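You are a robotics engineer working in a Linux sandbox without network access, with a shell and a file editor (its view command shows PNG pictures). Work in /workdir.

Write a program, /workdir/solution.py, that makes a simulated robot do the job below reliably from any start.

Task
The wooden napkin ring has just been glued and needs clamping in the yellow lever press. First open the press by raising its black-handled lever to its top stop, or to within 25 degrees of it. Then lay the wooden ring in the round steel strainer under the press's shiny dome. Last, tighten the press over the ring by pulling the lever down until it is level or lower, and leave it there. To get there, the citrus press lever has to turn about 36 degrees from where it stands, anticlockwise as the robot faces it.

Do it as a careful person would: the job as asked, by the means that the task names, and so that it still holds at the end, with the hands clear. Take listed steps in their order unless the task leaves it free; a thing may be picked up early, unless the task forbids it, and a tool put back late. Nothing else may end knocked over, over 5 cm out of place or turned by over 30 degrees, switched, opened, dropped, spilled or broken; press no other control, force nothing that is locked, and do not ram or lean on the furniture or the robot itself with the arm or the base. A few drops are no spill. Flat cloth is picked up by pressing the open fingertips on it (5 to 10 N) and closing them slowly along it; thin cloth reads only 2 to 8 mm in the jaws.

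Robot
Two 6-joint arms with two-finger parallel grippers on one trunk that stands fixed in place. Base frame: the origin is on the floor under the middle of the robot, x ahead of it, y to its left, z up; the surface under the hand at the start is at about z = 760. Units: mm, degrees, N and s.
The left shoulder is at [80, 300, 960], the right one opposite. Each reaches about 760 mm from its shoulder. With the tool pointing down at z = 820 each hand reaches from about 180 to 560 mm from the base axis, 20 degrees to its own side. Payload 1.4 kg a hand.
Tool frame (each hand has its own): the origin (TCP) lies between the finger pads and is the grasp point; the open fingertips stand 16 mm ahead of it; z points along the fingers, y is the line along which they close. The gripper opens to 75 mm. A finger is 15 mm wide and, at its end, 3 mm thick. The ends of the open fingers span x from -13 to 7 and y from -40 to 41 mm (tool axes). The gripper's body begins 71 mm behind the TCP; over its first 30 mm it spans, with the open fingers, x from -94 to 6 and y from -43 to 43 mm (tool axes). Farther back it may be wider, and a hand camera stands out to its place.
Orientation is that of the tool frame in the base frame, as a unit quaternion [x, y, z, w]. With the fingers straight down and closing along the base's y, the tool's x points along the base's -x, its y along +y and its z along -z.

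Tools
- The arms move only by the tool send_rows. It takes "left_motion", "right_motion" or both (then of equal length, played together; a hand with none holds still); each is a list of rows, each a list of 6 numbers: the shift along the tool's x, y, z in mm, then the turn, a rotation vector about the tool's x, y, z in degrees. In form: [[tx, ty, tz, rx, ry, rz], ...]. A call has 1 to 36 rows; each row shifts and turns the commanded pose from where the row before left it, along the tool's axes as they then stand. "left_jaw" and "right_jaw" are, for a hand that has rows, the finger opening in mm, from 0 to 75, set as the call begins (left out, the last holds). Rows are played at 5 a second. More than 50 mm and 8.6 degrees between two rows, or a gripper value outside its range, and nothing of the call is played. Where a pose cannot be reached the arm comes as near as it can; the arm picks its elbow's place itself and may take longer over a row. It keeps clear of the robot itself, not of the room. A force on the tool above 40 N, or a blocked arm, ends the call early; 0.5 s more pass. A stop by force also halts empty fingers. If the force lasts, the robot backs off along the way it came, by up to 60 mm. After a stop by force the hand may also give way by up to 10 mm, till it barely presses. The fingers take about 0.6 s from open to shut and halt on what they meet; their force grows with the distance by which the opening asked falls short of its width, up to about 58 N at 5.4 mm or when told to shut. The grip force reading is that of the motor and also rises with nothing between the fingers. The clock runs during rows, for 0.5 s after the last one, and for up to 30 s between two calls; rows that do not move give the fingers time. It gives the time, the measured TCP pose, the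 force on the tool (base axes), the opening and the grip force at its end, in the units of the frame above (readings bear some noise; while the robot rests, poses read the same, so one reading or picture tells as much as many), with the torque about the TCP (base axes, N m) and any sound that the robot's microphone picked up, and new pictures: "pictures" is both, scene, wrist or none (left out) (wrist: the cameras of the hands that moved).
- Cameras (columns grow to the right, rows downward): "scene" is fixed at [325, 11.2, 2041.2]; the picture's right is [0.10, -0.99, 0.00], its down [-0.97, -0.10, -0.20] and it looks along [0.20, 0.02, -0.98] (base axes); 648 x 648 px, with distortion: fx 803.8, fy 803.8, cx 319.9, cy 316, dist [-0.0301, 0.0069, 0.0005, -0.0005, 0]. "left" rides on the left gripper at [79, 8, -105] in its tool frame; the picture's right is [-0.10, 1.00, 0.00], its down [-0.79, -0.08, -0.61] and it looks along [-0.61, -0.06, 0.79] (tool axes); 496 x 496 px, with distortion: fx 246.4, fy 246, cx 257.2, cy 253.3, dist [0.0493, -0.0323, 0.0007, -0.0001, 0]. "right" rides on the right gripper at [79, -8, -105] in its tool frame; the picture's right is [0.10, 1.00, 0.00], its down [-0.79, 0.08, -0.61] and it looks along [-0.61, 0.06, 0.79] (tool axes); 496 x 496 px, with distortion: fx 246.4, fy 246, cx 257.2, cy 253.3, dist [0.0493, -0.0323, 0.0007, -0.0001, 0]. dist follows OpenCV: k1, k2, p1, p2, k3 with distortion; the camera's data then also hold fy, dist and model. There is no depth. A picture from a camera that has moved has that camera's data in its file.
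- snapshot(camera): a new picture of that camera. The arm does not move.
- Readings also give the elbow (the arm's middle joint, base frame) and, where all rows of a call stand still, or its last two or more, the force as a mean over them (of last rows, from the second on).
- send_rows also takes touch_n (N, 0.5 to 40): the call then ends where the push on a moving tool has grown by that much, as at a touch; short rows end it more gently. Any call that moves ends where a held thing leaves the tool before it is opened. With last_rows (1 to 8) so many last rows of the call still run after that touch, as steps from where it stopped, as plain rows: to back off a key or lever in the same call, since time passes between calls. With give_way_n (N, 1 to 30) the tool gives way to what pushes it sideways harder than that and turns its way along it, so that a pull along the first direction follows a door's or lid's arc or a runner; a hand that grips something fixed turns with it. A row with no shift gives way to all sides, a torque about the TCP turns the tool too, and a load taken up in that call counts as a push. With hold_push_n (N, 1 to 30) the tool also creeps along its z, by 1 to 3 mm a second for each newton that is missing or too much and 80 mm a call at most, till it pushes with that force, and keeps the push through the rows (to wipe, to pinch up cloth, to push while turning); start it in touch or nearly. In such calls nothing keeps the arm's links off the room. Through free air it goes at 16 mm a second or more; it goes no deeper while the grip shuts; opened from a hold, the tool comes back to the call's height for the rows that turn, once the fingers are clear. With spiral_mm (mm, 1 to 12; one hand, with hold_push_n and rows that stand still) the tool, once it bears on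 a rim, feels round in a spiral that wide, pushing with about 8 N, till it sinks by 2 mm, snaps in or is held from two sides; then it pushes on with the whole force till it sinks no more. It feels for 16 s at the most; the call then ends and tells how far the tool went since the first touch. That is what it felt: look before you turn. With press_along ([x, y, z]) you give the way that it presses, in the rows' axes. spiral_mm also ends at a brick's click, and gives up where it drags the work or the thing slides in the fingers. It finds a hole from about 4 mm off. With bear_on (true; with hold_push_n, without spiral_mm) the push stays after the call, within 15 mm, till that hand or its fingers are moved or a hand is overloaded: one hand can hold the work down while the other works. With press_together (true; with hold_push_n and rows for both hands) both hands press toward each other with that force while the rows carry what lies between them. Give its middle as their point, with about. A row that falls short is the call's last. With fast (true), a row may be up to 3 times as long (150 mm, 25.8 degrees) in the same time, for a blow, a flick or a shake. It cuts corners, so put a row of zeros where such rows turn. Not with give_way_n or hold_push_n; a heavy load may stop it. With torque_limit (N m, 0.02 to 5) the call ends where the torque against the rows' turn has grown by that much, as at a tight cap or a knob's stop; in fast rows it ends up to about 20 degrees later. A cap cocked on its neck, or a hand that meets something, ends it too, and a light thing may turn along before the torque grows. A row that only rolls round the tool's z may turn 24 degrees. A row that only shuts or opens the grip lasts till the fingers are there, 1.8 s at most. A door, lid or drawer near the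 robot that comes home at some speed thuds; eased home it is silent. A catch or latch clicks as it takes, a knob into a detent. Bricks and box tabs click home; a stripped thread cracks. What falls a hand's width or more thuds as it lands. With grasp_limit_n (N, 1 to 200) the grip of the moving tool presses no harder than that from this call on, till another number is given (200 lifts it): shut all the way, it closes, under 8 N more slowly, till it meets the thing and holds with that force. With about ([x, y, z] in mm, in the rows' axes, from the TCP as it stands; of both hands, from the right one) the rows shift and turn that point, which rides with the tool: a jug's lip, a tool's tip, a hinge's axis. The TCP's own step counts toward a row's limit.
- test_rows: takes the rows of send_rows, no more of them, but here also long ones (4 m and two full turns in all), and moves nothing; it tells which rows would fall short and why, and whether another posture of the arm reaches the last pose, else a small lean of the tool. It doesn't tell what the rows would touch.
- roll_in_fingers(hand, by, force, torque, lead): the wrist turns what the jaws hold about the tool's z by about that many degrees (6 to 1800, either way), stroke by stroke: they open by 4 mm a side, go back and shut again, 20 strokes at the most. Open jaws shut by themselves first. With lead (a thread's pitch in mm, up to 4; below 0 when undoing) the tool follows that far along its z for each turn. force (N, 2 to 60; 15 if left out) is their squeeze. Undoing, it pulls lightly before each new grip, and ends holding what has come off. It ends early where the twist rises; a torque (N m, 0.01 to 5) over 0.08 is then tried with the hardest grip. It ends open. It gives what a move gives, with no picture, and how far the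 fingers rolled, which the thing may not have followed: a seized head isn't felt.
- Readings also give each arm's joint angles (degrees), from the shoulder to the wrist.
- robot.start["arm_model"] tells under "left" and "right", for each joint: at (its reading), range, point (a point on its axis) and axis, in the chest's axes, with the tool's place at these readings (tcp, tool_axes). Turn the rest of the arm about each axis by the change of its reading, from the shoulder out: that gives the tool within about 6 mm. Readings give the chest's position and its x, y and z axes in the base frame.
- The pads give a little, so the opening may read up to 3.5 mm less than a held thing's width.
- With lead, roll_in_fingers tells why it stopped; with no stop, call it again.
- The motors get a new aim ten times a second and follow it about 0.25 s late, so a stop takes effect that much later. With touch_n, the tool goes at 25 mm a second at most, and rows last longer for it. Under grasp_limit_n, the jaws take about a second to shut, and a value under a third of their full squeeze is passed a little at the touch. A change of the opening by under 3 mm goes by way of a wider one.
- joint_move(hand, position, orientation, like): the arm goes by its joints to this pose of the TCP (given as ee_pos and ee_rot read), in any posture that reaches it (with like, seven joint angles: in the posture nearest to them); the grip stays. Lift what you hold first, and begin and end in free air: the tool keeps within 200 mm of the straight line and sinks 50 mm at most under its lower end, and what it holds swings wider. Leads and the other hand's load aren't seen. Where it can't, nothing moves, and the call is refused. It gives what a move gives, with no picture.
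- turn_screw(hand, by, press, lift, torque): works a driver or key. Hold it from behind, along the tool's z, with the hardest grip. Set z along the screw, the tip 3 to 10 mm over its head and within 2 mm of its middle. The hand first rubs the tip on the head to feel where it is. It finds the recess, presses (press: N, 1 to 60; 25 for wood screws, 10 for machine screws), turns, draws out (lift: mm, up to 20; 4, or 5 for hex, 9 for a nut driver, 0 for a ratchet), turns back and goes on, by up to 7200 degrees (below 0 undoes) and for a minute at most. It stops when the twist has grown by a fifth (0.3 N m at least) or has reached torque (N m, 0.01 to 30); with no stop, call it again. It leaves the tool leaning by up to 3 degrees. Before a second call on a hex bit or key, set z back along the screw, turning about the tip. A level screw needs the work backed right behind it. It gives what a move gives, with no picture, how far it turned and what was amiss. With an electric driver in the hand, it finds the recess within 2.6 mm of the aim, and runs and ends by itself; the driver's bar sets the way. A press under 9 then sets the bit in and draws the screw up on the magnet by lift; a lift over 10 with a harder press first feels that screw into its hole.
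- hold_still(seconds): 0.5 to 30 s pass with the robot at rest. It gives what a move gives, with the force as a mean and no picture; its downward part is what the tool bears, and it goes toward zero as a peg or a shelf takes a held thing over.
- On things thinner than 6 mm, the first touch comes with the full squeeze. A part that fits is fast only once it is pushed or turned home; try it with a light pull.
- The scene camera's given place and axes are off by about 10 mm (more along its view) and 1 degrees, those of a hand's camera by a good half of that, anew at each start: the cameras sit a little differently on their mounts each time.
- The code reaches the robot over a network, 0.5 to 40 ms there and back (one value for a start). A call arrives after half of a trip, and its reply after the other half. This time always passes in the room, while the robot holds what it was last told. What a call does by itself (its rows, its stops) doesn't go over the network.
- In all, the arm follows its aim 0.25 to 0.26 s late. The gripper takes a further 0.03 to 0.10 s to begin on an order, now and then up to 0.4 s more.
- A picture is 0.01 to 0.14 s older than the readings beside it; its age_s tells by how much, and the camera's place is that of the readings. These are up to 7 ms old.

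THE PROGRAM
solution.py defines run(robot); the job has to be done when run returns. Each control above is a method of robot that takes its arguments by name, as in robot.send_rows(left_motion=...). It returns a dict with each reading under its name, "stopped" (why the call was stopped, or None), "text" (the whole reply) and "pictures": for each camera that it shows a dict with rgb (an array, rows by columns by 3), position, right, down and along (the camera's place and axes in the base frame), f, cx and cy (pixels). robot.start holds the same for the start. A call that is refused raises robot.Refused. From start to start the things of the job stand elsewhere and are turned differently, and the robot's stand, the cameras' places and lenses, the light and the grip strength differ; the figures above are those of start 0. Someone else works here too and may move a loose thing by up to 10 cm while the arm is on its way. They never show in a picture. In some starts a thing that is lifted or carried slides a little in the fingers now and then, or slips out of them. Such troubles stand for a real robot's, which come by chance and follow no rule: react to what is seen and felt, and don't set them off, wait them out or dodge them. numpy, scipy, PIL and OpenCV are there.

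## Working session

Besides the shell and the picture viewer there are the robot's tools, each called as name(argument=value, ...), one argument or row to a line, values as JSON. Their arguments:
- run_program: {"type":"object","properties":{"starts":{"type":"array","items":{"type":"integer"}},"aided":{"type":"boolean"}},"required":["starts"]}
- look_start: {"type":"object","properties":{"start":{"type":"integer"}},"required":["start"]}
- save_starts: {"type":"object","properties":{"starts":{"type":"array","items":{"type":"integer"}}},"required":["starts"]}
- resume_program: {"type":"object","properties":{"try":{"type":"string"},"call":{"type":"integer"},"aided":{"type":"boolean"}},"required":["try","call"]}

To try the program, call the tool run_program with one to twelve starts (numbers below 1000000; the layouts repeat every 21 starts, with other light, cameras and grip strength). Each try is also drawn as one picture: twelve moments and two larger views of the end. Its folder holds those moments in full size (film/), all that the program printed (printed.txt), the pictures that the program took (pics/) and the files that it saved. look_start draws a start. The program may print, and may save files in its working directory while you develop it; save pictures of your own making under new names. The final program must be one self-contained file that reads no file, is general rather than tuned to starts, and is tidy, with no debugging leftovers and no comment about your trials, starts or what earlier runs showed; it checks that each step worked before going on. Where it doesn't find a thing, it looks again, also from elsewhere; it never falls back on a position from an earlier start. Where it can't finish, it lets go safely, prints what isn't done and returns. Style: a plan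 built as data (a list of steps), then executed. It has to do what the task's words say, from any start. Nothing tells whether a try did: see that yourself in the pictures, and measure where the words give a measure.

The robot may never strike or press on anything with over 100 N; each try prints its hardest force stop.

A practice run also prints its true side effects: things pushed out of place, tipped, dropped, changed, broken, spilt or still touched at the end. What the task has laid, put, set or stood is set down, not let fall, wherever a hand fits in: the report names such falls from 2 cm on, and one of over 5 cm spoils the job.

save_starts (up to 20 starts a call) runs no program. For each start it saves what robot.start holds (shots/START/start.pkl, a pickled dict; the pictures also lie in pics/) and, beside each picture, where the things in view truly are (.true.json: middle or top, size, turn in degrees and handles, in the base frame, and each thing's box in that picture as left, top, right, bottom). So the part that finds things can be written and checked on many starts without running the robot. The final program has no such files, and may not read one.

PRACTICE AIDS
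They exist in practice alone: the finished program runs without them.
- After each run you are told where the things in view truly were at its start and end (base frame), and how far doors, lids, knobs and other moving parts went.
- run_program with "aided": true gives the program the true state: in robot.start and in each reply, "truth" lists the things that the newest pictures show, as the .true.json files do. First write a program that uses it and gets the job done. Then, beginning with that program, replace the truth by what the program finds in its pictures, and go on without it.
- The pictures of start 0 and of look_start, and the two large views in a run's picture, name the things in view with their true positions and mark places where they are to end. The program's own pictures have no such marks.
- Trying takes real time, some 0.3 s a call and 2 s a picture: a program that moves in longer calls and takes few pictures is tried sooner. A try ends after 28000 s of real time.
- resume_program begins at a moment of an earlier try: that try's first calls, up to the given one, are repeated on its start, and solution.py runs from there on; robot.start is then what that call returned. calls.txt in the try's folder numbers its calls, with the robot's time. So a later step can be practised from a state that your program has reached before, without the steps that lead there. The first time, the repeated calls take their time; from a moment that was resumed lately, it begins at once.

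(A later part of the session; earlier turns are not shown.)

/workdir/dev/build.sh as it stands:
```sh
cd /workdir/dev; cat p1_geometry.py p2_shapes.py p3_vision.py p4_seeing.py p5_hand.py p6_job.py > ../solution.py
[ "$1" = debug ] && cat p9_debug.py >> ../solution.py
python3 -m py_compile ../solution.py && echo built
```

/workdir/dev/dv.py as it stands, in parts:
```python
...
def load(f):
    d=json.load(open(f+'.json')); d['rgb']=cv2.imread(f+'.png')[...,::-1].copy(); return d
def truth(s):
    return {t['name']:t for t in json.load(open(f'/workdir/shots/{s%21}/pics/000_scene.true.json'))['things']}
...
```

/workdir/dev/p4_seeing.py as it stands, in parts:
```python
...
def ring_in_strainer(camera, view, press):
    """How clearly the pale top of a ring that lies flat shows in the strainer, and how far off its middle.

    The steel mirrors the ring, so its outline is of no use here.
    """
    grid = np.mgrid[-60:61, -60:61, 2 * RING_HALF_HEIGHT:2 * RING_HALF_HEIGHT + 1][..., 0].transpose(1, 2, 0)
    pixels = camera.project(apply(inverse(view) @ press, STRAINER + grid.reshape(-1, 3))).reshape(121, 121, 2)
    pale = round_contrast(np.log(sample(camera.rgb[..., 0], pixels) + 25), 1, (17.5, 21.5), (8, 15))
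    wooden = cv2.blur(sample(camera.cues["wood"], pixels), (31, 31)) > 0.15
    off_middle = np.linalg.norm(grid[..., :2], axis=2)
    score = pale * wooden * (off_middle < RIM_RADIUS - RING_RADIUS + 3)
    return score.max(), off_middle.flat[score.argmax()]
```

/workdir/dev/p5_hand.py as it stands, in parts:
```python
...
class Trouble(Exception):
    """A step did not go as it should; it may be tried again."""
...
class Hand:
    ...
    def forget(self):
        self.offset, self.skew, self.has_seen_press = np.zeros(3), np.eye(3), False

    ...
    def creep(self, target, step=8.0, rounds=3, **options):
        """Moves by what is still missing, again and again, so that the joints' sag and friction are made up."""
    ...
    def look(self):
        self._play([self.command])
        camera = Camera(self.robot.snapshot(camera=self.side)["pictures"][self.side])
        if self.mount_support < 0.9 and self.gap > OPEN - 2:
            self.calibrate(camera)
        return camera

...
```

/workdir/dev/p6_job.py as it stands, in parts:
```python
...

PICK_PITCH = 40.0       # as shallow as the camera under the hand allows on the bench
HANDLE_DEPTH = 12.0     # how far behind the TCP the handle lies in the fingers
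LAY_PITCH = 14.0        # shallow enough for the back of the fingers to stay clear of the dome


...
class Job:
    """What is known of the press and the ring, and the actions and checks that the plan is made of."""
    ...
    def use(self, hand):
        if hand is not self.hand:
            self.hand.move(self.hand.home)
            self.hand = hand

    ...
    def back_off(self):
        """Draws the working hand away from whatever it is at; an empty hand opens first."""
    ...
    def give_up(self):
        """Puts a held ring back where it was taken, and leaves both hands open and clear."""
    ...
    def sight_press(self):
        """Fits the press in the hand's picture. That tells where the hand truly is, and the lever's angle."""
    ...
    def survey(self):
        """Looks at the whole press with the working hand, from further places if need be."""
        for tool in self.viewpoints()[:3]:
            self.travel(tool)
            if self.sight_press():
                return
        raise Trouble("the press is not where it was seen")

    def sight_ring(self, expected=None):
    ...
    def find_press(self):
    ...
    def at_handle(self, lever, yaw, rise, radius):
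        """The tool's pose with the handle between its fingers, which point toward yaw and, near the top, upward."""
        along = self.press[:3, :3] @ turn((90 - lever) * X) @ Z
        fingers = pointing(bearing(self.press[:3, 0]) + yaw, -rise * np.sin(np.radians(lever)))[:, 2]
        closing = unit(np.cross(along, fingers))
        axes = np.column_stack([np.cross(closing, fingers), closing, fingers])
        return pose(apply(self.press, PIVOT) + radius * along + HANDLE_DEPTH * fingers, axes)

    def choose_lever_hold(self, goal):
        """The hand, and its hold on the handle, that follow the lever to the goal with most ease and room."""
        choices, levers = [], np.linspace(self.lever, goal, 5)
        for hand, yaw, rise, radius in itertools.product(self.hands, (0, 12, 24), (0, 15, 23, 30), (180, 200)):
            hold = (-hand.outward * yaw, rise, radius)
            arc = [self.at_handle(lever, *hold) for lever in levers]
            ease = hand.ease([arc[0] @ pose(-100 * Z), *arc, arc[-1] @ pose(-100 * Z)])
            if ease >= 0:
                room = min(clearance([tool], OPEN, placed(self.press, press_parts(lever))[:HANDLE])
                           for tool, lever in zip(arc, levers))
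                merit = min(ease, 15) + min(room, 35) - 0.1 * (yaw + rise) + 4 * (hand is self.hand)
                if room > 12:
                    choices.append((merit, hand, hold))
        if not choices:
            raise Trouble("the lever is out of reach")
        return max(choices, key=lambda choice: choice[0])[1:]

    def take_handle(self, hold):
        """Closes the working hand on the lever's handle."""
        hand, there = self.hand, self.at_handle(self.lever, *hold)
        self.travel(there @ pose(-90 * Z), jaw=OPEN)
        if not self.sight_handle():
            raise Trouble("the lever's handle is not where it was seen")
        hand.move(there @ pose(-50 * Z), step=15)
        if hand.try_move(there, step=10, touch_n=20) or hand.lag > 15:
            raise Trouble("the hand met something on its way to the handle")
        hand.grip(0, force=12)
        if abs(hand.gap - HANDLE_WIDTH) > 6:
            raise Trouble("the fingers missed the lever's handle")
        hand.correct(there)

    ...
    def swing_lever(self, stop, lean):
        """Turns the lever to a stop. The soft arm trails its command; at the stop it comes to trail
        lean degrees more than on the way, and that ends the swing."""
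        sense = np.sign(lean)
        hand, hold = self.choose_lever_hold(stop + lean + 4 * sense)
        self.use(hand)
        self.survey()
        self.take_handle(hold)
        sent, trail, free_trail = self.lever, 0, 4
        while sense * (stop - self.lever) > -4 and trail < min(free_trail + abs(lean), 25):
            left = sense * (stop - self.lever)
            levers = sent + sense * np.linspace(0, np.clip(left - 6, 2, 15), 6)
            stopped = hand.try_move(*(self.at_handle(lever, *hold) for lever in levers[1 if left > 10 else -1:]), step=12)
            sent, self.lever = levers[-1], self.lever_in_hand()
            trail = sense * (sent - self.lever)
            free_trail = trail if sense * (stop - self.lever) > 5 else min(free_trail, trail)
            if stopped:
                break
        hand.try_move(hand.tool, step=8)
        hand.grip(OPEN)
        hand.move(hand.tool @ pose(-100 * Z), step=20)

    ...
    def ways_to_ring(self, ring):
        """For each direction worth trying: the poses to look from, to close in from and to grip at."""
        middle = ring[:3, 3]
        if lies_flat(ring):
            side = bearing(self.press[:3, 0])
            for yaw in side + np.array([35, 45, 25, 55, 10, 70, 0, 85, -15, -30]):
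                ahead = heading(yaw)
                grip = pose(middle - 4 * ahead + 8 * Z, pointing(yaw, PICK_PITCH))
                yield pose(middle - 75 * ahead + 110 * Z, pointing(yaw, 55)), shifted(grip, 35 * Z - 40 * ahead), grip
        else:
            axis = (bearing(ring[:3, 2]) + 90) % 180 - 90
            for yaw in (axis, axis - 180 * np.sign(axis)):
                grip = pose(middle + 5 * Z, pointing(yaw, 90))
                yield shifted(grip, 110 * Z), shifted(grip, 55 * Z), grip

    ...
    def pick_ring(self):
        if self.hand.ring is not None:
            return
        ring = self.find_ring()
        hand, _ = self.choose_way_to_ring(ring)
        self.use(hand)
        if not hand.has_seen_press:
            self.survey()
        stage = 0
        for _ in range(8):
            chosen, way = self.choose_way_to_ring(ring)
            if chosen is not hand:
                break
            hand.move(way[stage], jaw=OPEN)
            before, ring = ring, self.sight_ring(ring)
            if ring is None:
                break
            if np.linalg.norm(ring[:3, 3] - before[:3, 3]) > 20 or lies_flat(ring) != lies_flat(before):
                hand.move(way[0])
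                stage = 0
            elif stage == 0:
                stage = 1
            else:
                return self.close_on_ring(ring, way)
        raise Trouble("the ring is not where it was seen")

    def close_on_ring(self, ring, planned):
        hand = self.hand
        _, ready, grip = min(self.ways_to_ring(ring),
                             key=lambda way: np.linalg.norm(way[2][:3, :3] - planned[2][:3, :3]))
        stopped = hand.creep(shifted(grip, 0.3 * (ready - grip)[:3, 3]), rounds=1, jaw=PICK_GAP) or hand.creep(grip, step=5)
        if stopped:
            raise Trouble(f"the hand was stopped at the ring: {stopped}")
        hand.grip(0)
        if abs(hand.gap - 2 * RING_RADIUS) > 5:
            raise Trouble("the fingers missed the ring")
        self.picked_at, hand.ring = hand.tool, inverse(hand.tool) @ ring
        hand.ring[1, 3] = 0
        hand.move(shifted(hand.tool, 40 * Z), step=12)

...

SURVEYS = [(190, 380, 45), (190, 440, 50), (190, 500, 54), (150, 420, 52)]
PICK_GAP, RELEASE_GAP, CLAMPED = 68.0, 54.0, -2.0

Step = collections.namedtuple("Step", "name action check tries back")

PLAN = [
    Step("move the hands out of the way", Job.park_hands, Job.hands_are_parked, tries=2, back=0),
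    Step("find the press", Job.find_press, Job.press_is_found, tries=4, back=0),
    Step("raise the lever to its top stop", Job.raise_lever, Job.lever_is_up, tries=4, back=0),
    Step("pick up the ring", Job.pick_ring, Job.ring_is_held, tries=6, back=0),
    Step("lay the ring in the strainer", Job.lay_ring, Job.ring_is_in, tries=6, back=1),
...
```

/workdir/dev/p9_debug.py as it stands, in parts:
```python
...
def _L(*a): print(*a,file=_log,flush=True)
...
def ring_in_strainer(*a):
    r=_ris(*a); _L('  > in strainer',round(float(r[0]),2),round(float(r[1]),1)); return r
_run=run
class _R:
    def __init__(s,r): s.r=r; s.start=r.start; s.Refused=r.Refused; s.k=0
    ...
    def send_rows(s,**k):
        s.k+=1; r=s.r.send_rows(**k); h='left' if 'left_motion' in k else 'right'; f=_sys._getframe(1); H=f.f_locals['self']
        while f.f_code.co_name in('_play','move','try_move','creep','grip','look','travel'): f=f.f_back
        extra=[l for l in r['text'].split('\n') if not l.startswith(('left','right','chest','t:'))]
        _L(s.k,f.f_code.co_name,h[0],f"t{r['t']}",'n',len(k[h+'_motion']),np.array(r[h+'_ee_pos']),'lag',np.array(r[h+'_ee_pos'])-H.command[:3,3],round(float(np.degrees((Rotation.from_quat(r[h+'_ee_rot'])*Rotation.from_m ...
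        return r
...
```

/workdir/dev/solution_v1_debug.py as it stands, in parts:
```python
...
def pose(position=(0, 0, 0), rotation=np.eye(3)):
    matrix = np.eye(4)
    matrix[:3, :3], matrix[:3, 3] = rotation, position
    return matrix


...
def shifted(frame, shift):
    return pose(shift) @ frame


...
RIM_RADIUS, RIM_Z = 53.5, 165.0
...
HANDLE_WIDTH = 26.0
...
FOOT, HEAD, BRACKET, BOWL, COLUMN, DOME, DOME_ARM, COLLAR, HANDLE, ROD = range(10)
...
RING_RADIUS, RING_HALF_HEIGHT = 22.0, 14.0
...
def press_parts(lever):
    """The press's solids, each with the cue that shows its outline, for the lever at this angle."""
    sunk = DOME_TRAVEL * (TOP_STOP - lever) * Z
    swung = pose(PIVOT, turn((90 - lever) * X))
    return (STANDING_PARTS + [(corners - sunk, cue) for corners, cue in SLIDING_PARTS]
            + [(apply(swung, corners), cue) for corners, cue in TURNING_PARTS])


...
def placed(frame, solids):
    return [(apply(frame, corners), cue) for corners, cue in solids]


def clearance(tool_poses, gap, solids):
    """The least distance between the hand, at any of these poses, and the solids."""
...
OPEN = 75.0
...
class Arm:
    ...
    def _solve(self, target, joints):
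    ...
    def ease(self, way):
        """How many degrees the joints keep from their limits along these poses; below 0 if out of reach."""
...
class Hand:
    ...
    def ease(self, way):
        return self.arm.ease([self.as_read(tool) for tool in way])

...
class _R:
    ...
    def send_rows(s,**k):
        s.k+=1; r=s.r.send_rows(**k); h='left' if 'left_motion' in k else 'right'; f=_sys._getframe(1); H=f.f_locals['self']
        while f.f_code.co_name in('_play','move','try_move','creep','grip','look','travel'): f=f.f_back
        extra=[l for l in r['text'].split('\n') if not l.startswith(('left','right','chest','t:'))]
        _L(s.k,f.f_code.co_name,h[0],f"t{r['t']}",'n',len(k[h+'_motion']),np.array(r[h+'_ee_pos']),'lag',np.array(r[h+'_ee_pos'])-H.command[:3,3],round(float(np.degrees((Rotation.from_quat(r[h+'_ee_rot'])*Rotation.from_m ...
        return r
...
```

```bash
cd /workdir/runs/011_start14 && sed -n '78,120p' log.txt | sed 's/array//g' | tr -s ' ' | cut -c1-330; cat printed.txt | head -20; ls . film pics | head -80
```

```text
72 survey r t97.2 n 1 [ 415.2 -65.9 1134.1] lag [1.1 1.8 1.9] 1.0 F [-2.6 -3.3 -4.6] gap 74.8 
73 sight_press r t97.9 n 1 [ 415.2 -65.9 1134.1] lag [1.1 1.8 1.9] 1.0 F [-0.2 -1.8 -2.3] gap 74.8 
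 > 13 sight_press right sup 0.84 n 2 H 0.0 off [-23.7 11. 6.9] skew [-0.5 -1.4 5.1] lever 85.1 ret True held None
75 take_handle r t101.3 n 12 [ 579.8 24.9 1252.8] lag [-2.4 1.8 -0.8] 0.8 F [-5.9 -3.7 -1.5] gap 74.8 {'right_jaw': 75.0} 
76 sight_handle r t102.0 n 1 [ 579.9 24.7 1252.8] lag [-2.3 1.6 -0.8] 0.8 F [-4.4 -2.4 -1.3] gap 74.8 
 > 14 sight_handle right sup 0.9 n 3 H 0.9 off [-30.6 -4.7 14.7] skew [-0.7 -2.1 3.7] lever 85.1 ret True held None
78 take_handle r t103.5 n 4 [ 617.2 53.5 1268.8] lag [-3.7 0.7 3.1] 0.7 F [-6.4 -4.4 -2.6] gap 74.8 
79 take_handle r t106.0 n 6 [ 649.7 68. 1297.1] lag [-10.9 -2.3 6.5] 0.7 F [-3.1 -1. 0.6] gap 74.8 {'touch_n': 20} 
80 take_handle r t110.8 n 3 [ 670.6 74.7 1247.5] lag [ 10. 4.4 -43.1] 4.5 F [6.5 2.6 0. ] gap 24.9 {'grasp_limit_n': 12, 'right_jaw': 0.0} 
81 swing_lever r t112.9 n 8 [ 661.4 11.7 1268.4] lag [ -9.3 -17.2 31.3] 7.7 F [3. 2.9 2.6] gap 26.7 
 sent 70.1 read 68.8 trail 1.3
82 swing_lever r t114.7 n 5 [ 659.2 -19.1 1247.9] lag [-11.7 -6.4 33.1] 6.8 F [5.5 2.4 4.6] gap 26.4 
 sent 55.1 read 58.8 trail -3.7
83 swing_lever r t116.3 n 5 [ 660.6 -51.2 1216.1] lag [-10.6 -4. 34. ] 6.7 F [0.7 1.6 2. ] gap 26.1 
 sent 40.1 read 46.5 trail -6.4
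84 swing_lever r t117.8 n 5 [ 660.9 -72. 1179.1] lag [-10.6 0.4 37.9] 6.1 F [-0.4 0.6 3.1] gap 24.9 
 sent 25.1 read 34.8 trail -9.7
85 swing_lever r t119.3 n 5 [ 660.3 -85.2 1130.4] lag [-11.4 1.3 35.6] 5.4 F [-6.6 -1.3 1.3] gap 25.2 
 sent 10.1 read 20.6 trail -10.5
86 swing_lever r t120.9 n 5 [ 660.7 -85.4 1100.8] lag [-11. 3.2 54.5] 9.8 F [-3.2 0.2 6. ] gap 25.5 
 sent -4.9 read 11.9 trail -16.8
87 swing_lever r t123.4 n 5 [ 659.8 -82.7 1104.3] lag [-11.8 2.1 83.5] 20.5 F [2. 0.9 1.2] gap 27.3 ['stops so far: 1', 'stopped in row 5 (right hand): the arm was blocked; the commanded pose is now the measured one']
 sent -12.8 read 13.0 trail -25.9
88 swing_lever r t124.2 n 1 [ 659.8 -82.7 1104.2] lag [ 0. 0. -0.1] 0.0 F [0.7 0.3 0.2] gap 27.0 ['stops so far: 1']
89 swing_lever r t125.7 n 3 [ 659.7 -82.5 1105.6] lag [-0.1 0.2 1.3] 2.2 F [ 0.7 -0.4 -0.6] gap 74.8 {'grasp_limit_n': 25, 'right_jaw': 75.0} ['stops so far: 1']
90 swing_lever r t127.2 n 5 [ 572.4 -122.9 1085.5] lag [ 1.9 2. -4.6] 3.3 F [ 4. 1. -0.3] gap 74.8 ['stops so far: 1']
91 survey r t131.2 n 15 [ 429.7 -51.3 1094.2] lag [-1.2 -2.7 12. ] 3.7 F [ 1.7 -1.3 0.9] gap 74.8 ['stops so far: 1']
92 sight_press r t131.9 n 1 [ 429.8 -51.4 1094.1] lag [-1.1 -2.8 11.9] 3.7 F [-1.1 -1.8 -1.2] gap 74.8 ['stops so far: 1']
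 > 15 sight_press right sup 0.56 n 9 H 0.0 off [-40.7 -9.1 57.8] skew [-1.3 -6.6 3.9] lever 13.0 ret False held None
94 survey r t133.6 n 2 [ 436.5 -89.4 1087.4] lag [ 0.5 -1.4 5.2] 3.2 F [-2.4 -0.7 -3. ] gap 74.8 ['stops so far: 1']
95 sight_press r t134.3 n 1 [ 436.4 -89.2 1087.6] lag [ 0.4 -1.2 5.4] 3.2 F [0.7 0.8 1.3] gap 74.8 ['stops so far: 1']
 > 16 sight_press right sup 0.53 n 9 H 0.0 off [-40.7 -9.1 57.8] skew [-1.3 -6.6 3.9] lever 13.0 ret False held None
97 survey r t135.6 n 2 [ 448.8 -125.4 1083.6] lag [-0.4 0.1 1.4] 3.5 F [1.5 1. 0.8] gap 74.8 ['stops so far: 1']
98 sight_press r t136.3 n 1 [ 448.8 -125.5 1083.7] lag [-0.4 -0. 1.5] 3.5 F [4. 1.6 2. ] gap 74.8 ['stops so far: 1']
 > 17 sight_press right sup 0.57 n 9 H 0.0 off [-40.7 -9.1 57.8] skew [-1.3 -6.6 3.9] lever 13.0 ret False held None
100 back_off r t138.0 n 3 [ 448.8 -125.5 1083.7] lag [-0.4 -0. 1.5] 3.5 F [2.9 2. 2.5] gap 74.8 {'grasp_limit_n': 25, 'right_jaw': 74.8} ['stops so far: 1']
101 back_off r t141.1 n 12 [ 284.8 -405.7 962.3] lag [-5.9 5.2 0.1] 3.4 F [-0.4 -0.9 0.1] gap 74.8 {'right_jaw': 75.0} ['stops so far: 1']
103 survey r t147.5 n 14 [ 395.9 -56.7 1148.5] lag [ 1.5 -3.2 8.5] 3.4 F [-3.9 -5.9 -7.2] gap 74.8 ['stops so far: 1']
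104 sight_press r t148.2 n 1 [ 395.9 -56.6 1148.6] lag [ 1.5 -3.1 8.6] 3.4 F [-1.9 -4.5 -4.3] gap 74.8 ['stops so far: 1']
 > 18 sight_press right sup 0.84 n 2 H 0.82 off [-19.8 10.2 6.3] skew [-2. -1.4 3.9] lever -2.5 ret True held None
106 take_handle r t152.0 n 14 [ 564.9 -106.7 1111.8] lag [-2.7 2.4 5.8] 2.8 F [0.6 0.3 3. ] gap 74.8 {'right_jaw': 75.0} ['stops so far: 1']
107 sight_handle r t152.7 n 1 [ 565.3 -107.4 1112.2] lag [-2.3 1.7 6.2] 2.9 F [0.2 0.8 1. ] gap 74.8 ['stops so far: 1']
 > 19 sight_handle right sup 0.98 n 3 H 0.98 off [-28.2 6.9 14.4] skew [-2.5 -2. 3.7] lever -2.5 ret True held None
done: move the hands out of the way
done: find the press
done: raise the lever to its top stop
done: pick up the ring
done: lay the ring in the strainer
trouble with 'pull the lever down to level or lower': the press is not where it was seen
done: pull the lever down to level or lower
done: move the hands clear
.:
calls.txt
film
film.png
fit01.jpg
fit02.jpg
fit03.jpg
fit04.jpg
fit05.jpg
fit06.jpg
fit07.jpg
fit08.jpg
fit09.jpg
fit10.jpg
fit11.jpg
fit12.jpg
fit13.jpg
fit14.jpg
fit15.jpg
fit16.jpg
fit17.jpg
fit18.jpg
fit19.jpg
fit20.jpg
log.txt
pics
printed.txt
solution.py

film:
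00_0s.png
01_12s.png
02_31s.png
03_42s.png
04_58s.png
05_71s.png
06_93s.png
07_111s.png
08_131s.png
09_141s.png
10_170s.png
11_180s.png

pics:
000_left.json
000_left.png
000_right.json
000_right.png
000_scene.json
000_scene.png
003_scene.json
003_scene.png
008_left.json
008_left.png
011_left.json
011_left.png
033_left.json
033_left.png
035_scene.json
035_scene.png
040_right.json
040_right.png
043_right.json
043_right.png
047_right.json
047_right.png
056_right.json
056_right.png
060_right.json
060_right.png
062_right.json
062_right.png
065_right.json
065_right.png
071_right.json
071_right.png
082_right.json
082_right.png
084_right.json
084_right.png
```

```bash
cd /workdir && cp solution.py dev/solution_v2_debug.py && cat > solution.py <<'EOF'
import numpy as np
def run(robot):
    s=robot.start
    print(s['right_ee_pos'], s['right_joint angles'], s['right_elbow'])
    for k in range(3):
        r=robot.send_rows(right_motion=[[0]*6]*1)
        print(r['right_ee_pos'], r['right_joint angles'], r['right_elbow'], r['stopped'])
    print(robot.test_rows(right_motion=[[0]*6])['text'])
    r=robot.send_rows(right_motion=[[0]*6]*3,right_jaw=0,grasp_limit_n=12)
    print(r['text'])
    r=robot.send_rows(right_motion=[[0]*6]*3)
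    print(r['right_ee_pos'], r['right_joint angles'], r['right_elbow'], r['stopped'])
    print(s.get('arm_model',{}).get('right',{}).get('range'))
EOF
```

```text
(no output)
```

resume_program(
  try="011_start14",
  call=79,
)

```text
start 14: the program ran to its end; ended at 114 s after 6 calls; force stops 0; side effects: citrus press lever is still touched; picture: runs/012_start14/film.png
truly, at the start (base frame, mm): citrus press lever middle [631.0, -26.0, 1202.0], turned to 46.3 degrees (shut 0.0, open 100.0); napkin ring middle [569.0, -218.0, 774.0], turned -51.0 degrees; press strainer top [591.0, -35.0, 906.0], turned 0.0 degrees; shop towel middle [457.0, 223.0, 769.0], its own corners [[499.0, 244.0, 761.0], [517.0, 325.0, 762.0], [345.0, 251.0, 748.0], [394.0, 132.0, 762.0]], 60% lying open; gray battery pack middle [550.0, 450.0, 789.0], turned -95.0 degrees; hose clamp middle [691.0, -227.0, 766.0], turned 90.0 degrees; citrus press middle [591.0, 0.0, 952.0], turned 0.0 degrees; teal battery pack middle [540.0, 600.0, 789.0], turned -95.0 degrees; axial fan middle [720.0, -430.0, 930.0], turned -180.0 degrees; press cup middle [591.0, -6.0, 1001.0], slid to 51.0 (shut 0.0, open 110.0); axial fan dial middle [720.0, -430.0, 1109.0], turned to 0.0 degrees (shut 0.0, open 90.0)
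truly, at the end (base frame, mm): citrus press lever middle [632.0, 69.0, 1249.0], turned to 0.2 degrees (shut 0.0, open 100.0); napkin ring middle [595.0, -41.0, 920.0], turned -33.0 degrees; press cup middle [594.0, -3.0, 1052.0], slid to 0.2 (shut 0.0, open 110.0); shop towel middle [457.0, 223.0, 769.0], its own corners [[499.0, 244.0, 761.0], [517.0, 325.0, 762.0], [345.0, 251.0, 748.0], [394.0, 132.0, 762.0]], 60% lying open; gray battery pack middle [550.0, 450.0, 789.0], turned -95.0 degrees; teal battery pack middle [540.0, 600.0, 789.0], turned -95.0 degrees; citrus press middle [594.0, 3.0, 952.0], turned 2.0 degrees
truly, parts that move: citrus press lever turns from 0 (shut) to 100 (open) degrees: 46.3 at the start, -0 to 46.3 on the way, 0.2 at the end; press cup slides from 0 (shut) to 110 (open) mm: 51 at the start, -0 to 51 on the way, 0.2 at the end; axial fan dial turns from 0 (shut) to 90 (open) degrees: 0 at the start, 0 to 0 on the way, 0 at the end
[649.7, 68.2, 1296.8] [34.7, 58.6, 0.0, 16.1, -13.7, 100.2, -4.0] [262.1, -160.8, 1098.1]
[644.8, 64.9, 1309.8] [34.7, 58.2, 0.0, 15.4, -14.4, 100.2, -4.0] [261.1, -161.0, 1098.9] None
[644.9, 64.9, 1309.6] [34.7, 58.2, 0.0, 15.4, -14.4, 100.2, -4.0] [261.1, -161.0, 1098.9] None
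[645.0, 64.9, 1309.5] [34.7, 58.2, 0.0, 15.5, -14.4, 100.2, -4.0] [261.1, -161.0, 1098.9] None
every row is in reach
t: 113.3
left_ee_pos: [265.3, 411.1, 1025.6]
left_ee_rot: [-0.105, 0.929, 0.035, 0.354]
left_contact_force: [0.0, 0.0, 0.2]
left_mean force: [-0.06, -0.51, 0.27]
left_ft_torque: [-0.01, 0.03, 0.01]
left_finger_gap: 75.1
left_grasp_force: 0.1
left_joint angles: [-36.5, -34.9, 0.0, 124.8, 51.1, 74.0, -18.0]
left_elbow: [-45.0, 222.0, 1177.0]
right_ee_pos: [655.1, 67.6, 1290.0]
right_ee_rot: [-0.087, 0.498, 0.185, 0.843]
right_contact_force: [1.6, 0.2, 0.0]
right_mean force: [-1.14, -0.57, 0.69]
right_ft_torque: [-0.04, 0.26, -0.04]
right_finger_gap: 25.2
right_grasp_force: 12.4
right_joint angles: [34.4, 61.1, 0.0, 13.5, -14.3, 100.5, -3.5]
right_elbow: [267.1, -158.1, 1088.0]
right joints allow a turn about the tool's z of: [110.0, -10.0]
chest position: [0.2, 0.1, 960.1]
chest axes: [[1.0, 0.0, -0.0001], [0.0, 1.0, 0.0], [0.0001, 0.0, 1.0]]
[655.1, 67.6, 1290.0] [34.4, 61.0, 0.0, 13.6, -14.3, 100.5, -3.5] [267.1, -158.1, 1088.0] None
[[-148.0, 173.0], [-88.0, 118.0], [0.0, 0.0], [2.0, 175.0], [-88.0, 88.0], [2.0, 178.0], [-118.0, 118.0]]
```

```bash
cd /workdir/dev && cp solution_v2_debug.py ../solution.py && cat t10.py dv.py; grep -h "citrus press middle" -r ../runs/011_start14/*.txt | head -2
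```

```text
for f in ('p1_geometry','p2_shapes','p3_vision','p4_seeing','p5_hand','p6_job','dv'): exec(open(f+'.py').read())
import time
class R: pass
for s in range(20):
    r=R(); r.start=pickle.load(open(f'../shots/{s}/start.pkl','rb')); T=truth(s); t=time.time()
    j=Job(r); j.press=pose((*T['citrus press']['centre'][:2],760)); j.lever=39
    o=[[round(h.mount_support,2) for h in j.hands]]
    h,ho=j.choose_lever_hold(89.3); o.append((h.side,ho,round(h.ease([j.at_handle(89,*ho)])),round(clearance([j.at_handle(89,*ho)],75,placed(j.press,press_parts(89))[:HANDLE])))); j.lever=85.3; j.hand=j.hands[0]
    h,ho=j.choose_lever_hold(-7); o.append((h.side,ho))
    ring=pose(T['napkin ring']['centre']); h,w=j.choose_way_to_ring(ring); o.append((h.side,round(bearing(w[2][:3,2])),round(clearance(w,68,j.obstacles()))))
    h.ring=inverse(w[2])@ring; w=j.way_into_strainer(60); o.append((w[2][:3,3]-apply(j.press,STRAINER),round(h.ease(w)),round(clearance(w,54,j.obstacles()[COLUMN:]))))
    print(s,*[str(x).replace('np.float64','') for x in o],round(time.time()-t,1))
import json,pickle,glob,sys
def load(f):
    d=json.load(open(f+'.json')); d['rgb']=cv2.imread(f+'.png')[...,::-1].copy(); return d
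def truth(s):
    return {t['name']:t for t in json.load(open(f'/workdir/shots/{s%21}/pics/000_scene.true.json'))['things']}
def show(fit,k=1):
    z=cv2.resize(np.clip(fit.camera.rgb[...,::-1],0,255).astype(np.uint8),None,fx=k,fy=k,interpolation=cv2.INTER_CUBIC)
    if len(fit.agrees):
        for u,a in zip(fit.outline.at,fit.agrees): cv2.circle(z,tuple(((u+.5)*k).astype(int).tolist()),1,(255,0,0) if a else (0,0,255),-1)
    return z
def sheet(ims,cols,name='/workdir/m.png'):
    h=max(i.shape[0] for i in ims); w=max(i.shape[1] for i in ims)
    W=np.zeros((h*((len(ims)+cols-1)//cols),w*cols,3),np.uint8)
    for n,i in enumerate(ims): W[h*(n//cols):h*(n//cols)+i.shape[0],w*(n%cols):w*(n%cols)+i.shape[1]]=i
    cv2.imwrite(name,W)
np.set_printoptions(precision=1,suppress=True,linewidth=170)
```

```bash
cd /workdir/dev
cat > t14.py <<'EOF'
for f in ('p1_geometry','p2_shapes','p3_vision','p4_seeing','p5_hand','p6_job','dv'): exec(open(f+'.py').read())
class R: pass
def joints(hand,way):
    j=hand.arm.rest; out=[]
    for t in way:
        j=hand.arm._solve(t,j)
        if j is None: return None
        out.append(j)
    return np.array(out)
P=[(s,truth(s)['citrus press']['centre'][:2],truth(s)['napkin ring']['centre'][:2]) for s in range(20)]
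for p in P: print(p)
for s in (14,):
    r=R(); r.start=pickle.load(open(f'../shots/{s}/start.pkl','rb')); T=truth(s)
    j=Job(r); j.press=pose((*T['citrus press']['centre'][:2],760))
    for a,b in ((39,92),(85.3,-13)):
        levers=np.linspace(a,b,5); print('swing',a,b)
        for hand,yaw,rise,radius in itertools.product(j.hands,(0,12,24),(0,15,30),(180,200)):
            hold=(-hand.outward*yaw,rise,radius); arc=[j.at_handle(l,*hold) for l in levers]
            way=[arc[0]@pose(-100*Z),*arc,arc[-1]@pose(-100*Z)]
            J=joints(hand,way)
            room=min(clearance([t],OPEN,placed(j.press,press_parts(l))[:HANDLE]) for t,l in zip(arc,levers))
            if J is not None: print(hand.side,hold,'room',round(room),'ease',round(hand.ease(way)),'min',J.min(0).round(),'max',J.max(0).round())
EOF
python3 t14.py
```

```text
(0, [557.0, 50.0], [489.0, -201.0])
(1, [500.0, -80.0], [466.0, -259.0])
(2, [582.0, 0.0], [527.0, -280.0])
(3, [550.0, 4.0], [481.0, -202.0])
(4, [550.0, -71.0], [476.0, -258.0])
(5, [550.0, -110.0], [460.0, -312.0])
(6, [532.0, 150.0], [393.0, -90.0])
(7, [537.0, 0.0], [490.0, -248.0])
(8, [511.0, 100.0], [472.0, -89.0])
(9, [507.0, 100.0], [342.0, -59.0])
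(10, [506.0, 0.0], [463.0, -193.0])
(11, [492.0, 0.0], [457.0, -159.0])
(12, [595.0, -50.0], [569.0, -202.0])
(13, [515.0, 0.0], [477.0, -220.0])
(14, [591.0, 0.0], [569.0, -218.0])
(15, [500.0, -53.0], [419.0, -263.0])
(16, [500.0, -60.0], [406.0, -326.0])
(17, [500.0, 16.0], [398.0, -258.0])
(18, [459.0, -50.0], [392.0, -287.0])
(19, [550.0, -67.0], [453.0, -286.0])
swing 39 92
left (-12, 30, 180) room 10 ease 3 min [ 24.   9.  27. -55. 100. -67.] max [ 47.  58. 105. -17. 123.  -4.]
left (-24, 15, 180) room 16 ease 7 min [ 19.   3.  31. -24.  85. -54.] max [ 42.  50.  93.  -2. 108.   3.]
left (-24, 30, 180) room 5 ease 22 min [ 19.   8.  46. -55.  85. -61.] max [ 42.  48. 106. -23. 107.   5.]
left (-24, 30, 200) room 25 ease 7 min [ 19.   8.  31. -50.  85. -62.] max [ 44.  54. 103. -15. 108.   5.]
swing 85.3 -13
right (24, 30, 180) room 14 ease 7 min [  9.   9.  32. -51.  75.  -1.] max [ 36.  50. 122. -22. 101. 105.]
left (-24, 15, 180) room 19 ease 7 min [  22.    4.   31.  -32.   89. -102.] max [ 46.  55.  95.  -2. 112.  -4.]
left (-24, 30, 180) room 8 ease 13 min [ 23.  10.  44. -54.  89. -99.] max [ 46.  54. 105. -11. 112.  -4.]
left (-24, 30, 200) room 23 ease 3 min [ 23.   9.  27. -50.  89. -99.] max [ 48.  63. 101.  -6. 114.  -4.]
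```

```bash
cd /workdir/dev && cat > t14.py <<'EOF'
for f in ('p1_geometry','p2_shapes','p3_vision','p4_seeing','p5_hand','p6_job','dv'): exec(open(f+'.py').read())
class R: pass
def joints(hand,way):
    j=hand.arm.rest; out=[]
    for t in way:
        j=hand.arm._solve(t,j)
        if j is None: return None
        out.append(j)
    return np.array(out)
for s in (14,12):
    r=R(); r.start=pickle.load(open(f'../shots/{s}/start.pkl','rb')); T=truth(s)
    j=Job(r); j.press=pose((*T['citrus press']['centre'][:2],760))
    for a,b in ((39,92),(85.3,-13)):
        levers=np.linspace(a,b,5); print(s,'swing',a,b)
        for hand,yaw,rise,radius in itertools.product(j.hands,(12,24,32,40),(0,10,20,30,40),(175,190,205)):
            hold=(-hand.outward*yaw,rise,radius); arc=[j.at_handle(l,*hold) for l in levers]
            way=[arc[0]@pose(-100*Z),*arc,arc[-1]@pose(-100*Z)]
            J=joints(hand,way)
            if J is None: continue
            room=min(clearance([t],OPEN,placed(j.press,press_parts(l))[:HANDLE]) for t,l in zip(arc,levers))
            if room>12 and hand.ease(way)>8: print(hand.side,hold,'room',round(room),'ease',round(hand.ease(way)),'min',J.min(0).round(),'max',J.max(0).round())
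EOF
python3 t14.py
```

```text
14 swing 39 92
left (-24, 30, 190) room 15 ease 15 min [ 19.   8.  39. -52.  85. -61.] max [ 43.  51. 105. -19. 108.   5.]
left (-24, 40, 190) room 13 ease 9 min [ 19.  16.  43. -73.  86. -67.] max [ 43.  52. 106. -31. 107.   6.]
left (-32, 20, 190) room 15 ease 14 min [ 13.   5.  38. -31.  72. -53.] max [38. 48. 95. -8. 96.  8.]
left (-32, 30, 190) room 13 ease 23 min [ 14.  10.  47. -54.  74. -57.] max [ 39.  46. 103. -22.  96.  11.]
left (-32, 30, 205) room 28 ease 12 min [ 14.   9.  36. -50.  74. -57.] max [ 40.  51. 100. -16.  97.  11.]
left (-32, 40, 190) room 13 ease 8 min [ 14.  18.  50. -74.  77. -62.] max [ 39.  48. 105. -33.  96.  14.]
left (-32, 40, 205) room 26 ease 12 min [ 14.  17.  41. -70.  77. -62.] max [ 40.  52. 102. -28.  97.  14.]
left (-40, 30, 205) room 26 ease 17 min [  9.  13.  41. -53.  64. -53.] max [ 36.  48.  96. -18.  86.  18.]
left (-40, 40, 205) room 27 ease 9 min [ 10.  20.  45. -73.  68. -57.] max [ 36.  49.  99. -30.  87.  22.]
14 swing 85.3 -13
left (-24, 30, 190) room 15 ease 12 min [ 23.   9.  36. -52.  89. -99.] max [ 47.  58. 103.  -9. 113.  -4.]
left (-24, 40, 190) room 14 ease 10 min [ 23.  18.  39. -72.  89. -97.] max [ 47.  58. 105.  -4. 113.  -5.]
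left (-32, 20, 190) room 18 ease 10 min [  17.    6.   38.  -32.   76. -102.] max [ 43.  53.  97.  -8. 101.   1.]
left (-32, 30, 205) room 26 ease 11 min [  18.   10.   35.  -50.   78. -100.] max [ 44.  57.  99. -10. 102.   2.]
left (-32, 40, 190) room 14 ease 9 min [ 18.  18.  48. -73.  80. -98.] max [ 43.  53. 104.  -8. 101.   3.]
left (-32, 40, 205) room 27 ease 13 min [ 19.  18.  39. -69.  80. -98.] max [ 44.  57. 101.  -6. 102.   3.]
left (-40, 20, 190) room 14 ease 9 min [  12.    9.   42.  -33.   64. -103.] max [ 39.  51. 100. -10.  89.   6.]
left (-40, 30, 205) room 25 ease 11 min [  13.   13.   40.  -52.   67. -101.] max [ 40.  53.  96. -13.  90.  10.]
left (-40, 40, 205) room 28 ease 11 min [ 14.  20.  45. -71.  71. -99.] max [40. 54. 98. -8. 90. 12.]
12 swing 39 92
right (12, 40, 190) room 15 ease 9 min [ 15.   8.  33. -70.  92. -21.] max [ 39.  53. 118. -38. 110.  49.]
right (24, 30, 190) room 21 ease 14 min [  7.   6.  38. -50.  74.  -7.] max [ 34.  46. 112. -23.  98.  51.]
right (24, 40, 190) room 15 ease 14 min [  8.  10.  42. -68.  75.  -8.] max [ 33.  48. 115. -40.  97.  52.]
right (24, 40, 205) room 30 ease 11 min [  6.   9.  35. -65.  74.  -8.] max [ 33.  50. 114. -35.  97.  53.]
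right (32, 20, 175) room 24 ease 9 min [  4.   7.  33. -36.  63.  -1.] max [ 29.  45. 104.  -8.  88.  50.]
right (32, 30, 190) room 21 ease 15 min [  3.  10.  39. -50.  63.  -1.] max [ 30.  45. 108. -24.  88.  52.]
right (32, 40, 190) room 15 ease 14 min [  3.  14.  43. -68.  64.  -1.] max [ 30.  48. 111. -40.  88.  55.]
right (32, 40, 205) room 30 ease 12 min [  2.  13.  36. -65.  63.  -1.] max [ 30.  50. 110. -35.  88.  55.]
right (40, 30, 190) room 22 ease 12 min [ -1.  15.  36. -51.  52.   5.] max [ 27.  46. 102. -23.  79.  54.]
right (40, 40, 190) room 15 ease 13 min [ -0.  19.  41. -69.  54.   6.] max [ 27.  49. 105. -40.  80.  57.]
right (40, 40, 205) room 30 ease 9 min [ -2.  18.  33. -66.  53.   6.] max [ 27.  51. 104. -35.  80.  58.]
12 swing 85.3 -13
right (12, 30, 205) room 38 ease 8 min [  5.   5.  34. -49.  83.  -8.] max [ 37.  46. 128. -21. 111. 104.]
```

```bash
cd /workdir/dev && python3 - <<'EOF'
import re
s=open('p6_job.py').read()
def rep(a,b):
    global s
    assert s.count(a)==1,(s.count(a),a)
    s=s.replace(a,b)
rep('''PICK_PITCH = 40.0       # as shallow as the camera under the hand allows on the bench
HANDLE_DEPTH = 12.0     # how far behind the TCP the handle lies in the fingers
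LAY_PITCH = 14.0        # shallow enough for the back of the fingers to stay clear of the dome
''','''SURVEYS = [(190, 380, 45), (190, 440, 50), (190, 500, 54), (150, 420, 52)]  # distance, height and pitch to view the press
HANDLE_DEPTH = 12.0     # how far behind the TCP the handle lies in the fingers
CLAMPED = -2.0          # the lever's angle above level where the dome meets the ring
PICK_PITCH = 40.0       # as shallow as the camera under the hand allows on the bench
LAY_PITCH = 14.0        # shallow enough for the back of the fingers to stay clear of the dome
PICK_GAP = 68.0         # the opening with which the fingers go round the ring
RELEASE_GAP = 54.0      # the opening that frees the ring and still fits in the strainer
''')
rep('''SURVEYS = [(190, 380, 45), (190, 440, 50), (190, 500, 54), (150, 420, 52)]
PICK_GAP, RELEASE_GAP, CLAMPED = 68.0, 54.0, -2.0

Step''','''# ---------------------------------------------------------------- the plan

Step''')
rep('''            if self.sight_press():
                return
        raise''','''            if self.sight_press():
                return
            self.hand.forget()
        raise''')
a=s.index('    def choose_lever_hold'); b=s.index('    def take_handle')
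s=s[:a]+'''    def choose_lever_hold(self, goal, hands):
        """The hand, and its hold on the handle, that follow the lever to the goal with most ease and room, or None."""
        choices, levers = [], np.linspace(self.lever, goal, 5)
        for hand, yaw, rise, radius in itertools.product(hands, (0, 12, 24, 32), (0, 15, 23, 30), (180, 190, 203)):
            hold = (-hand.outward * yaw, rise, radius)
            arc = [self.at_handle(lever, *hold) for lever in levers]
            ease = hand.ease([arc[0] @ pose(-100 * Z), *arc, arc[-1] @ pose(-100 * Z)])
            if ease >= 0:
                room = min(clearance([tool], OPEN, placed(self.press, press_parts(lever))[:HANDLE])
                           for tool, lever in zip(arc, levers))
                merit = min(ease, 18) + 0.5 * min(room, 30) - 0.1 * (yaw + rise) + 2 * (hand is self.hand)
                if room > 12:
                    choices.append((merit, hand, hold))
        return max(choices, key=lambda choice: choice[0])[1:] if choices else None

'''+s[b:]
rep('''        if abs(hand.gap - HANDLE_WIDTH) > 6:
            raise''','''        if abs(hand.gap - HANDLE_WIDTH) > 6 or hand.lag > 25:
            raise''')
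rep('''        hand, hold = self.choose_lever_hold(stop + lean + 4 * sense)
        self.use(hand)
        self.survey()
        self.take_handle(hold)
''','''        goal = stop + lean + 4 * sense
        chosen = self.choose_lever_hold(goal, self.hands)
        if not chosen:
            raise Trouble("the lever is out of reach")
        self.use(chosen[0])
        self.survey()
        hand, hold = self.choose_lever_hold(goal, [self.hand]) or chosen
        self.take_handle(hold)
''')
rep("middle - 4 * ahead + 8 * Z","middle - 4 * ahead + 11 * Z")
rep('''        _, ready, grip = min(self.ways_to_ring(ring),
                             key=lambda way: np.linalg.norm(way[2][:3, :3] - planned[2][:3, :3]))
        stopped = hand.creep(shifted(grip, 0.3 * (ready - grip)[:3, 3]), rounds=1, jaw=PICK_GAP) or hand.creep(grip, step=5)
''','''        grip = min((way[2] for way in self.ways_to_ring(ring)),
                   key=lambda tool: np.linalg.norm(tool[:3, :3] - planned[2][:3, :3]))
        stopped = hand.creep(shifted(grip, 10 * Z), rounds=2, jaw=PICK_GAP) or hand.creep(grip, step=5, rounds=2)
''')
rep('''        self.survey()
        clarity, _ = ring_in_strainer(self.hand.look(), self.hand.view, self.press)
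        return clarity > 0.15
''','''        if self.hand.ring is not None:
            return False
        self.survey()
        return ring_in_strainer(self.hand.look(), self.hand.view, self.press) > 0.15
''')
a=s.index('def run(robot)')
s=s[:a]+'''def carry_out(job, step):
    """Does a step and tells whether its check holds. After any trouble the hand backs off and looks afresh."""
    for action in (step.action, None):
        try:
            if action:
                action(job)
            if step.check(job):
                return True
            print(f"not yet: {step.name}")
        except (Trouble, job.robot.Refused) as trouble:
            print(f"trouble with '{step.name}': {trouble}")
        job.back_off()
        job.find_press()
    return False


def run(robot):
    job, failures, index = Job(robot), collections.Counter(), 0
    while index < len(PLAN):
        step = PLAN[index]
        job.firmness = failures[step]
        if carry_out(job, step):
            print(f"done: {step.name}")
            index += 1
            continue
        failures[step] += 1
        if failures[step] >= step.tries:
            job.give_up()
            print("not done: " + "; ".join(left.name for left in PLAN[index:]))
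            return
        index -= step.back
'''
open('p6_job.py','w').write(s)
s=open('p4_seeing.py').read()
rep('''in the strainer, and how far off its middle.''','''in the strainer.''')
rep('''    off_middle = np.linalg.norm(grid[..., :2], axis=2)
    score = pale * wooden * (off_middle < RIM_RADIUS - RING_RADIUS + 3)
    return score.max(), off_middle.flat[score.argmax()]
''','''    inside = np.linalg.norm(grid[..., :2], axis=2) < RIM_RADIUS - RING_RADIUS + 3
    return (pale * wooden * inside).max()
''')
open('p4_seeing.py','w').write(s)
s=open('p5_hand.py').read()
rep('''            if stopped:
                return stopped
        return None

    def grip''','''            if stopped or self.lag > 20:
                return stopped or "something holds it back"
        return None

    def grip''')
open('p5_hand.py','w').write(s)
s=open('p9_debug.py').read()
rep("round(float(r[0]),2),round(float(r[1]),1)","round(float(r),2)")
s=s.replace("_run=run\n","""_clh=Job.choose_lever_hold
def _clh2(s,g,hs):
    r=_clh(s,g,hs); _L('  > hold',r and (r[0].side,r[1],round(r[0].ease([s.at_handle(l,*r[1]) for l in np.linspace(s.lever,g,5)])))); return r
Job.choose_lever_hold=_clh2
_run=run
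""")
s=s.replace("'gap',r[h+'_finger_gap'],","'gap',r[h+'_finger_gap'],'el',r[h+'_joint angles'][3],")
open('p9_debug.py','w').write(s)
EOF
sed -i 's/j.choose_lever_hold(89.3)/j.choose_lever_hold(92.3,j.hands)/; s/j.choose_lever_hold(-7); o.append((h.side,ho))/j.choose_lever_hold(-13,j.hands); o.append((h.side,ho,round(h.ease([j.at_handle(l,*ho) for l in (85,60,30,0,-13)]))))/' t10.py; python3 t10.py
grep -h "close_on_ring\|lay_ring" ../runs/01[01]_*/log.txt | grep -o "lag \[[^]]*\] [0-9.]*" | python3 -c "
import sys,re,numpy as np
L=[list(map(float,re.findall(r'-?[0-9]+\.?[0-9]*',l))) for l in sys.stdin]
v=np.array([max(np.linalg.norm(l[:3]),3*l[3]) for l in L]); print(np.percentile(v,[50,90,99]).round(1),np.sort(v)[-12:].round(1))"
```

```text
0 [(0.98), (1.0)] ('left', (0, 15, 180), 45, 37) ('left', (0, 23, 190), 14) ('right', 35, 107) (array([-11.4, -19.7,  30.4]), 36, 10) 5.3
1 [(0.96), (0.87)] ('right', (0, 15, 180), 39, 37) ('right', (0, 0, 180), 9) ('right', 35, 35) (array([-11.4, -19.7,  30.4]), 17, 10) 5.0
2 [(1.0), (1.0)] ('left', (-32, 30, 203), 40, 35) ('left', (-32, 23, 203), 11) ('right', 35, 136) (array([-11.4, -19.7,  30.4]), 29, 10) 5.0
3 [(1.0), (1.0)] ('left', (-12, 15, 180), 44, 37) ('left', (-12, 23, 190), 14) ('right', 35, 62) (array([-11.4, -19.7,  30.4]), 30, 10) 5.6
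4 [(1.0), (1.0)] ('right', (0, 23, 190), 26, 33) ('right', (0, 15, 203), 8) ('right', 35, 43) (array([-11.4, -19.7,  30.4]), 19, 10) 4.6
5 [(1.0), (1.0)] ('right', (0, 15, 180), 31, 37) ('right', (0, 15, 203), 9) ('right', 35, 62) (array([-11.4, -19.7,  30.4]), 14, 10) 4.5
6 [(1.0), (0.96)] ('left', (0, 0, 180), 38, 65) ('left', (0, 30, 203), 15) ('right', 35, 116) (array([-11.4, -19.7,  30.4]), 50, 10) 4.9
7 [(1.0), (0.98)] ('left', (-12, 15, 180), 47, 37) ('left', (-12, 30, 203), 15) ('right', 35, 104) (array([-11.4, -19.7,  30.4]), 29, 10) 5.4
8 [(1.0), (1.0)] ('left', (0, 0, 180), 40, 65) ('left', (0, 30, 203), 16) ('right', 35, 45) (array([-11.4, -19.7,  30.4]), 43, 10) 5.3
9 [(1.0), (0.98)] ('left', (0, 0, 180), 41, 65) ('left', (0, 30, 203), 16) ('right', 35, 88) (array([-11.4, -19.7,  30.4]), 42, 10) 5.1
10 [(0.98), (0.98)] ('right', (12, 23, 190), 29, 34) ('left', (0, 23, 190), 16) ('right', 35, 49) (array([-11.4, -19.7,  30.4]), 30, 10) 6.5
11 [(1.0), (0.93)] ('right', (12, 15, 180), 26, 38) ('left', (0, 23, 190), 16) ('right', 45, 19) (array([-11.4, -19.7,  30.4]), 30, 10) 6.0
12 [(1.0), (1.0)] ('right', (32, 30, 190), 18, 22) ('right', (12, 23, 190), 8) ('right', 70, 21) (array([-11.4, -19.7,  30.4]), 22, 10) 4.6
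13 [(0.97), (1.0)] ('right', (12, 23, 190), 25, 34) ('left', (0, 15, 180), 13) ('right', 35, 76) (array([-11.4, -19.7,  30.4]), 30, 10) 5.9
14 [(1.0), (1.0)] ('left', (-32, 30, 203), 36, 35) ('left', (-32, 30, 203), 12) ('right', 35, 74) (array([-11.4, -19.7,  30.4]), 28, 10) 4.7
15 [(1.0), (0.95)] ('right', (0, 15, 180), 33, 37) ('right', (12, 0, 180), 9) ('right', 35, 66) (array([-11.4, -19.7,  30.4]), 21, 10) 6.3
16 [(1.0), (0.92)] ('right', (0, 15, 180), 35, 37) ('right', (12, 0, 180), 9) ('right', 35, 123) (array([-11.4, -19.7,  30.4]), 20, 10) 5.9
17 [(1.0), (1.0)] ('left', (-12, 0, 180), 35, 65) ('left', (0, 30, 203), 18) ('right', 35, 133) (array([-11.4, -19.7,  30.4]), 33, 10) 6.3
18 [(1.0), (0.96)] ('right', (12, 0, 180), 23, 66) ('left', (-12, 30, 203), 18) ('right', 35, 93) (array([-11.4, -19.7,  30.4]), 22, 10) 6.7
19 [(1.0), (0.84)] ('right', (0, 23, 190), 25, 33) ('right', (0, 15, 203), 8) ('right', 35, 81) (array([-11.4, -19.7,  30.4]), 20, 10) 5.1
[ 5.  11.8 23.8] [17.9 18.6 18.6 19.2 19.5 21.5 21.5 22.1 23.8 23.9 24.4 24.6]
```

```bash
cd /workdir/runs && python3 - <<'EOF'
import glob,re,numpy as np
for f in sorted(glob.glob('0[01][019]_*/log.txt')):
    for l in open(f):
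        if ('close_on_ring' in l or 'lay_ring' in l) and 'lag' in l:
            m=re.search(r'lag \[([^]]*)\] ([0-9.]*)',l); v=np.array(m.group(1).split(),float)
            if max(np.linalg.norm(v),3*float(m.group(2)))>17: print(f[:11],' '.join(l.split())[:170])
EOF
```

```text
010_start11 56 lay_ring r t74.8 n 7 [483. -55.1 963.8] lag [-3.2 -4. 18.5] 0.6 F [-0.4 -0.6 -0.6] gap 40.9 {'touch_n': 8} ["stopped in row 6 (right hand): the force on the tool chang
010_start12 41 close_on_ring r t62.0 n 4 [ 563.7 -193.1 799.3] lag [ -8. 7.7 -21. ] 3.3 F [-1.5 -0.1 -2.6] gap 40.3
010_start12 57 lay_ring r t76.9 n 1 [ 585. -105.4 966.7] lag [-0.8 0.3 19.5] 2.3 F [-1.3 -1.5 0.7] gap 40.3 {'touch_n': 15}
010_start12 60 lay_ring r t79.7 n 7 [589.3 -99.1 935. ] lag [ 1.4 0.9 21.4] 2.6 F [ 0.1 -0.6 2. ] gap 40.3 {'touch_n': 8}
010_start12 61 lay_ring r t80.4 n 1 [589.8 -99.2 935.1] lag [ 4. 1.4 23.5] 3.1 F [4.7 0.4 1. ] gap 40.3 {'touch_n': 8}
010_start12 62 lay_ring r t82.1 n 3 [590. -99.3 935.8] lag [ 4.2 1.3 24.2] 3.3 F [0.4 0.8 0.6] gap 54.3 {'grasp_limit_n': 25, 'right_jaw': 54.0}
011_start16 38 close_on_ring r t54.5 n 2 [ 402.7 -332.4 783.1] lag [-20.1 -4.7 7.8] 5.3 F [-23.4 -4.5 24.4] gap 67.2
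011_start16 39 close_on_ring r t55.3 n 3 [ 404.5 -334.6 784.3] lag [-18.3 -6.9 9. ] 5.3 F [-0.9 -2. 1.8] gap 63.0 {'grasp_limit_n': 25, 'right_jaw': 0.0} ['stops so far: 1, the harde
011_start16 76 lay_ring r t98.3 n 2 [ 493.9 -106.5 943.1] lag [ 8.3 2.7 22.8] 5.0 F [ 2.2 -1.1 4.1] gap 41.9 {'touch_n': 22} ['stops so far: 1, the hardest at 40 N']
011_start16 77 lay_ring r t99.7 n 3 [ 492.6 -106.7 937.4] lag [ 7. 2.5 17.1] 4.1 F [0.7 0. 3.3] gap 54.1 {'grasp_limit_n': 25, 'right_jaw': 54.0} ['stops so far: 1, the hardest at 40
011_start18 58 lay_ring r t74.6 n 2 [453.3 -99.3 939.3] lag [ 8.1 1.9 16.6] 3.9 F [1.3 0.6 2.1] gap 40.2 {'touch_n': 22}
011_start18 59 lay_ring r t76.0 n 3 [451.9 -98.1 939. ] lag [ 6.7 3.1 16.3] 3.9 F [0.5 0.7 2.7] gap 54.2 {'grasp_limit_n': 25, 'right_jaw': 54.0}
```

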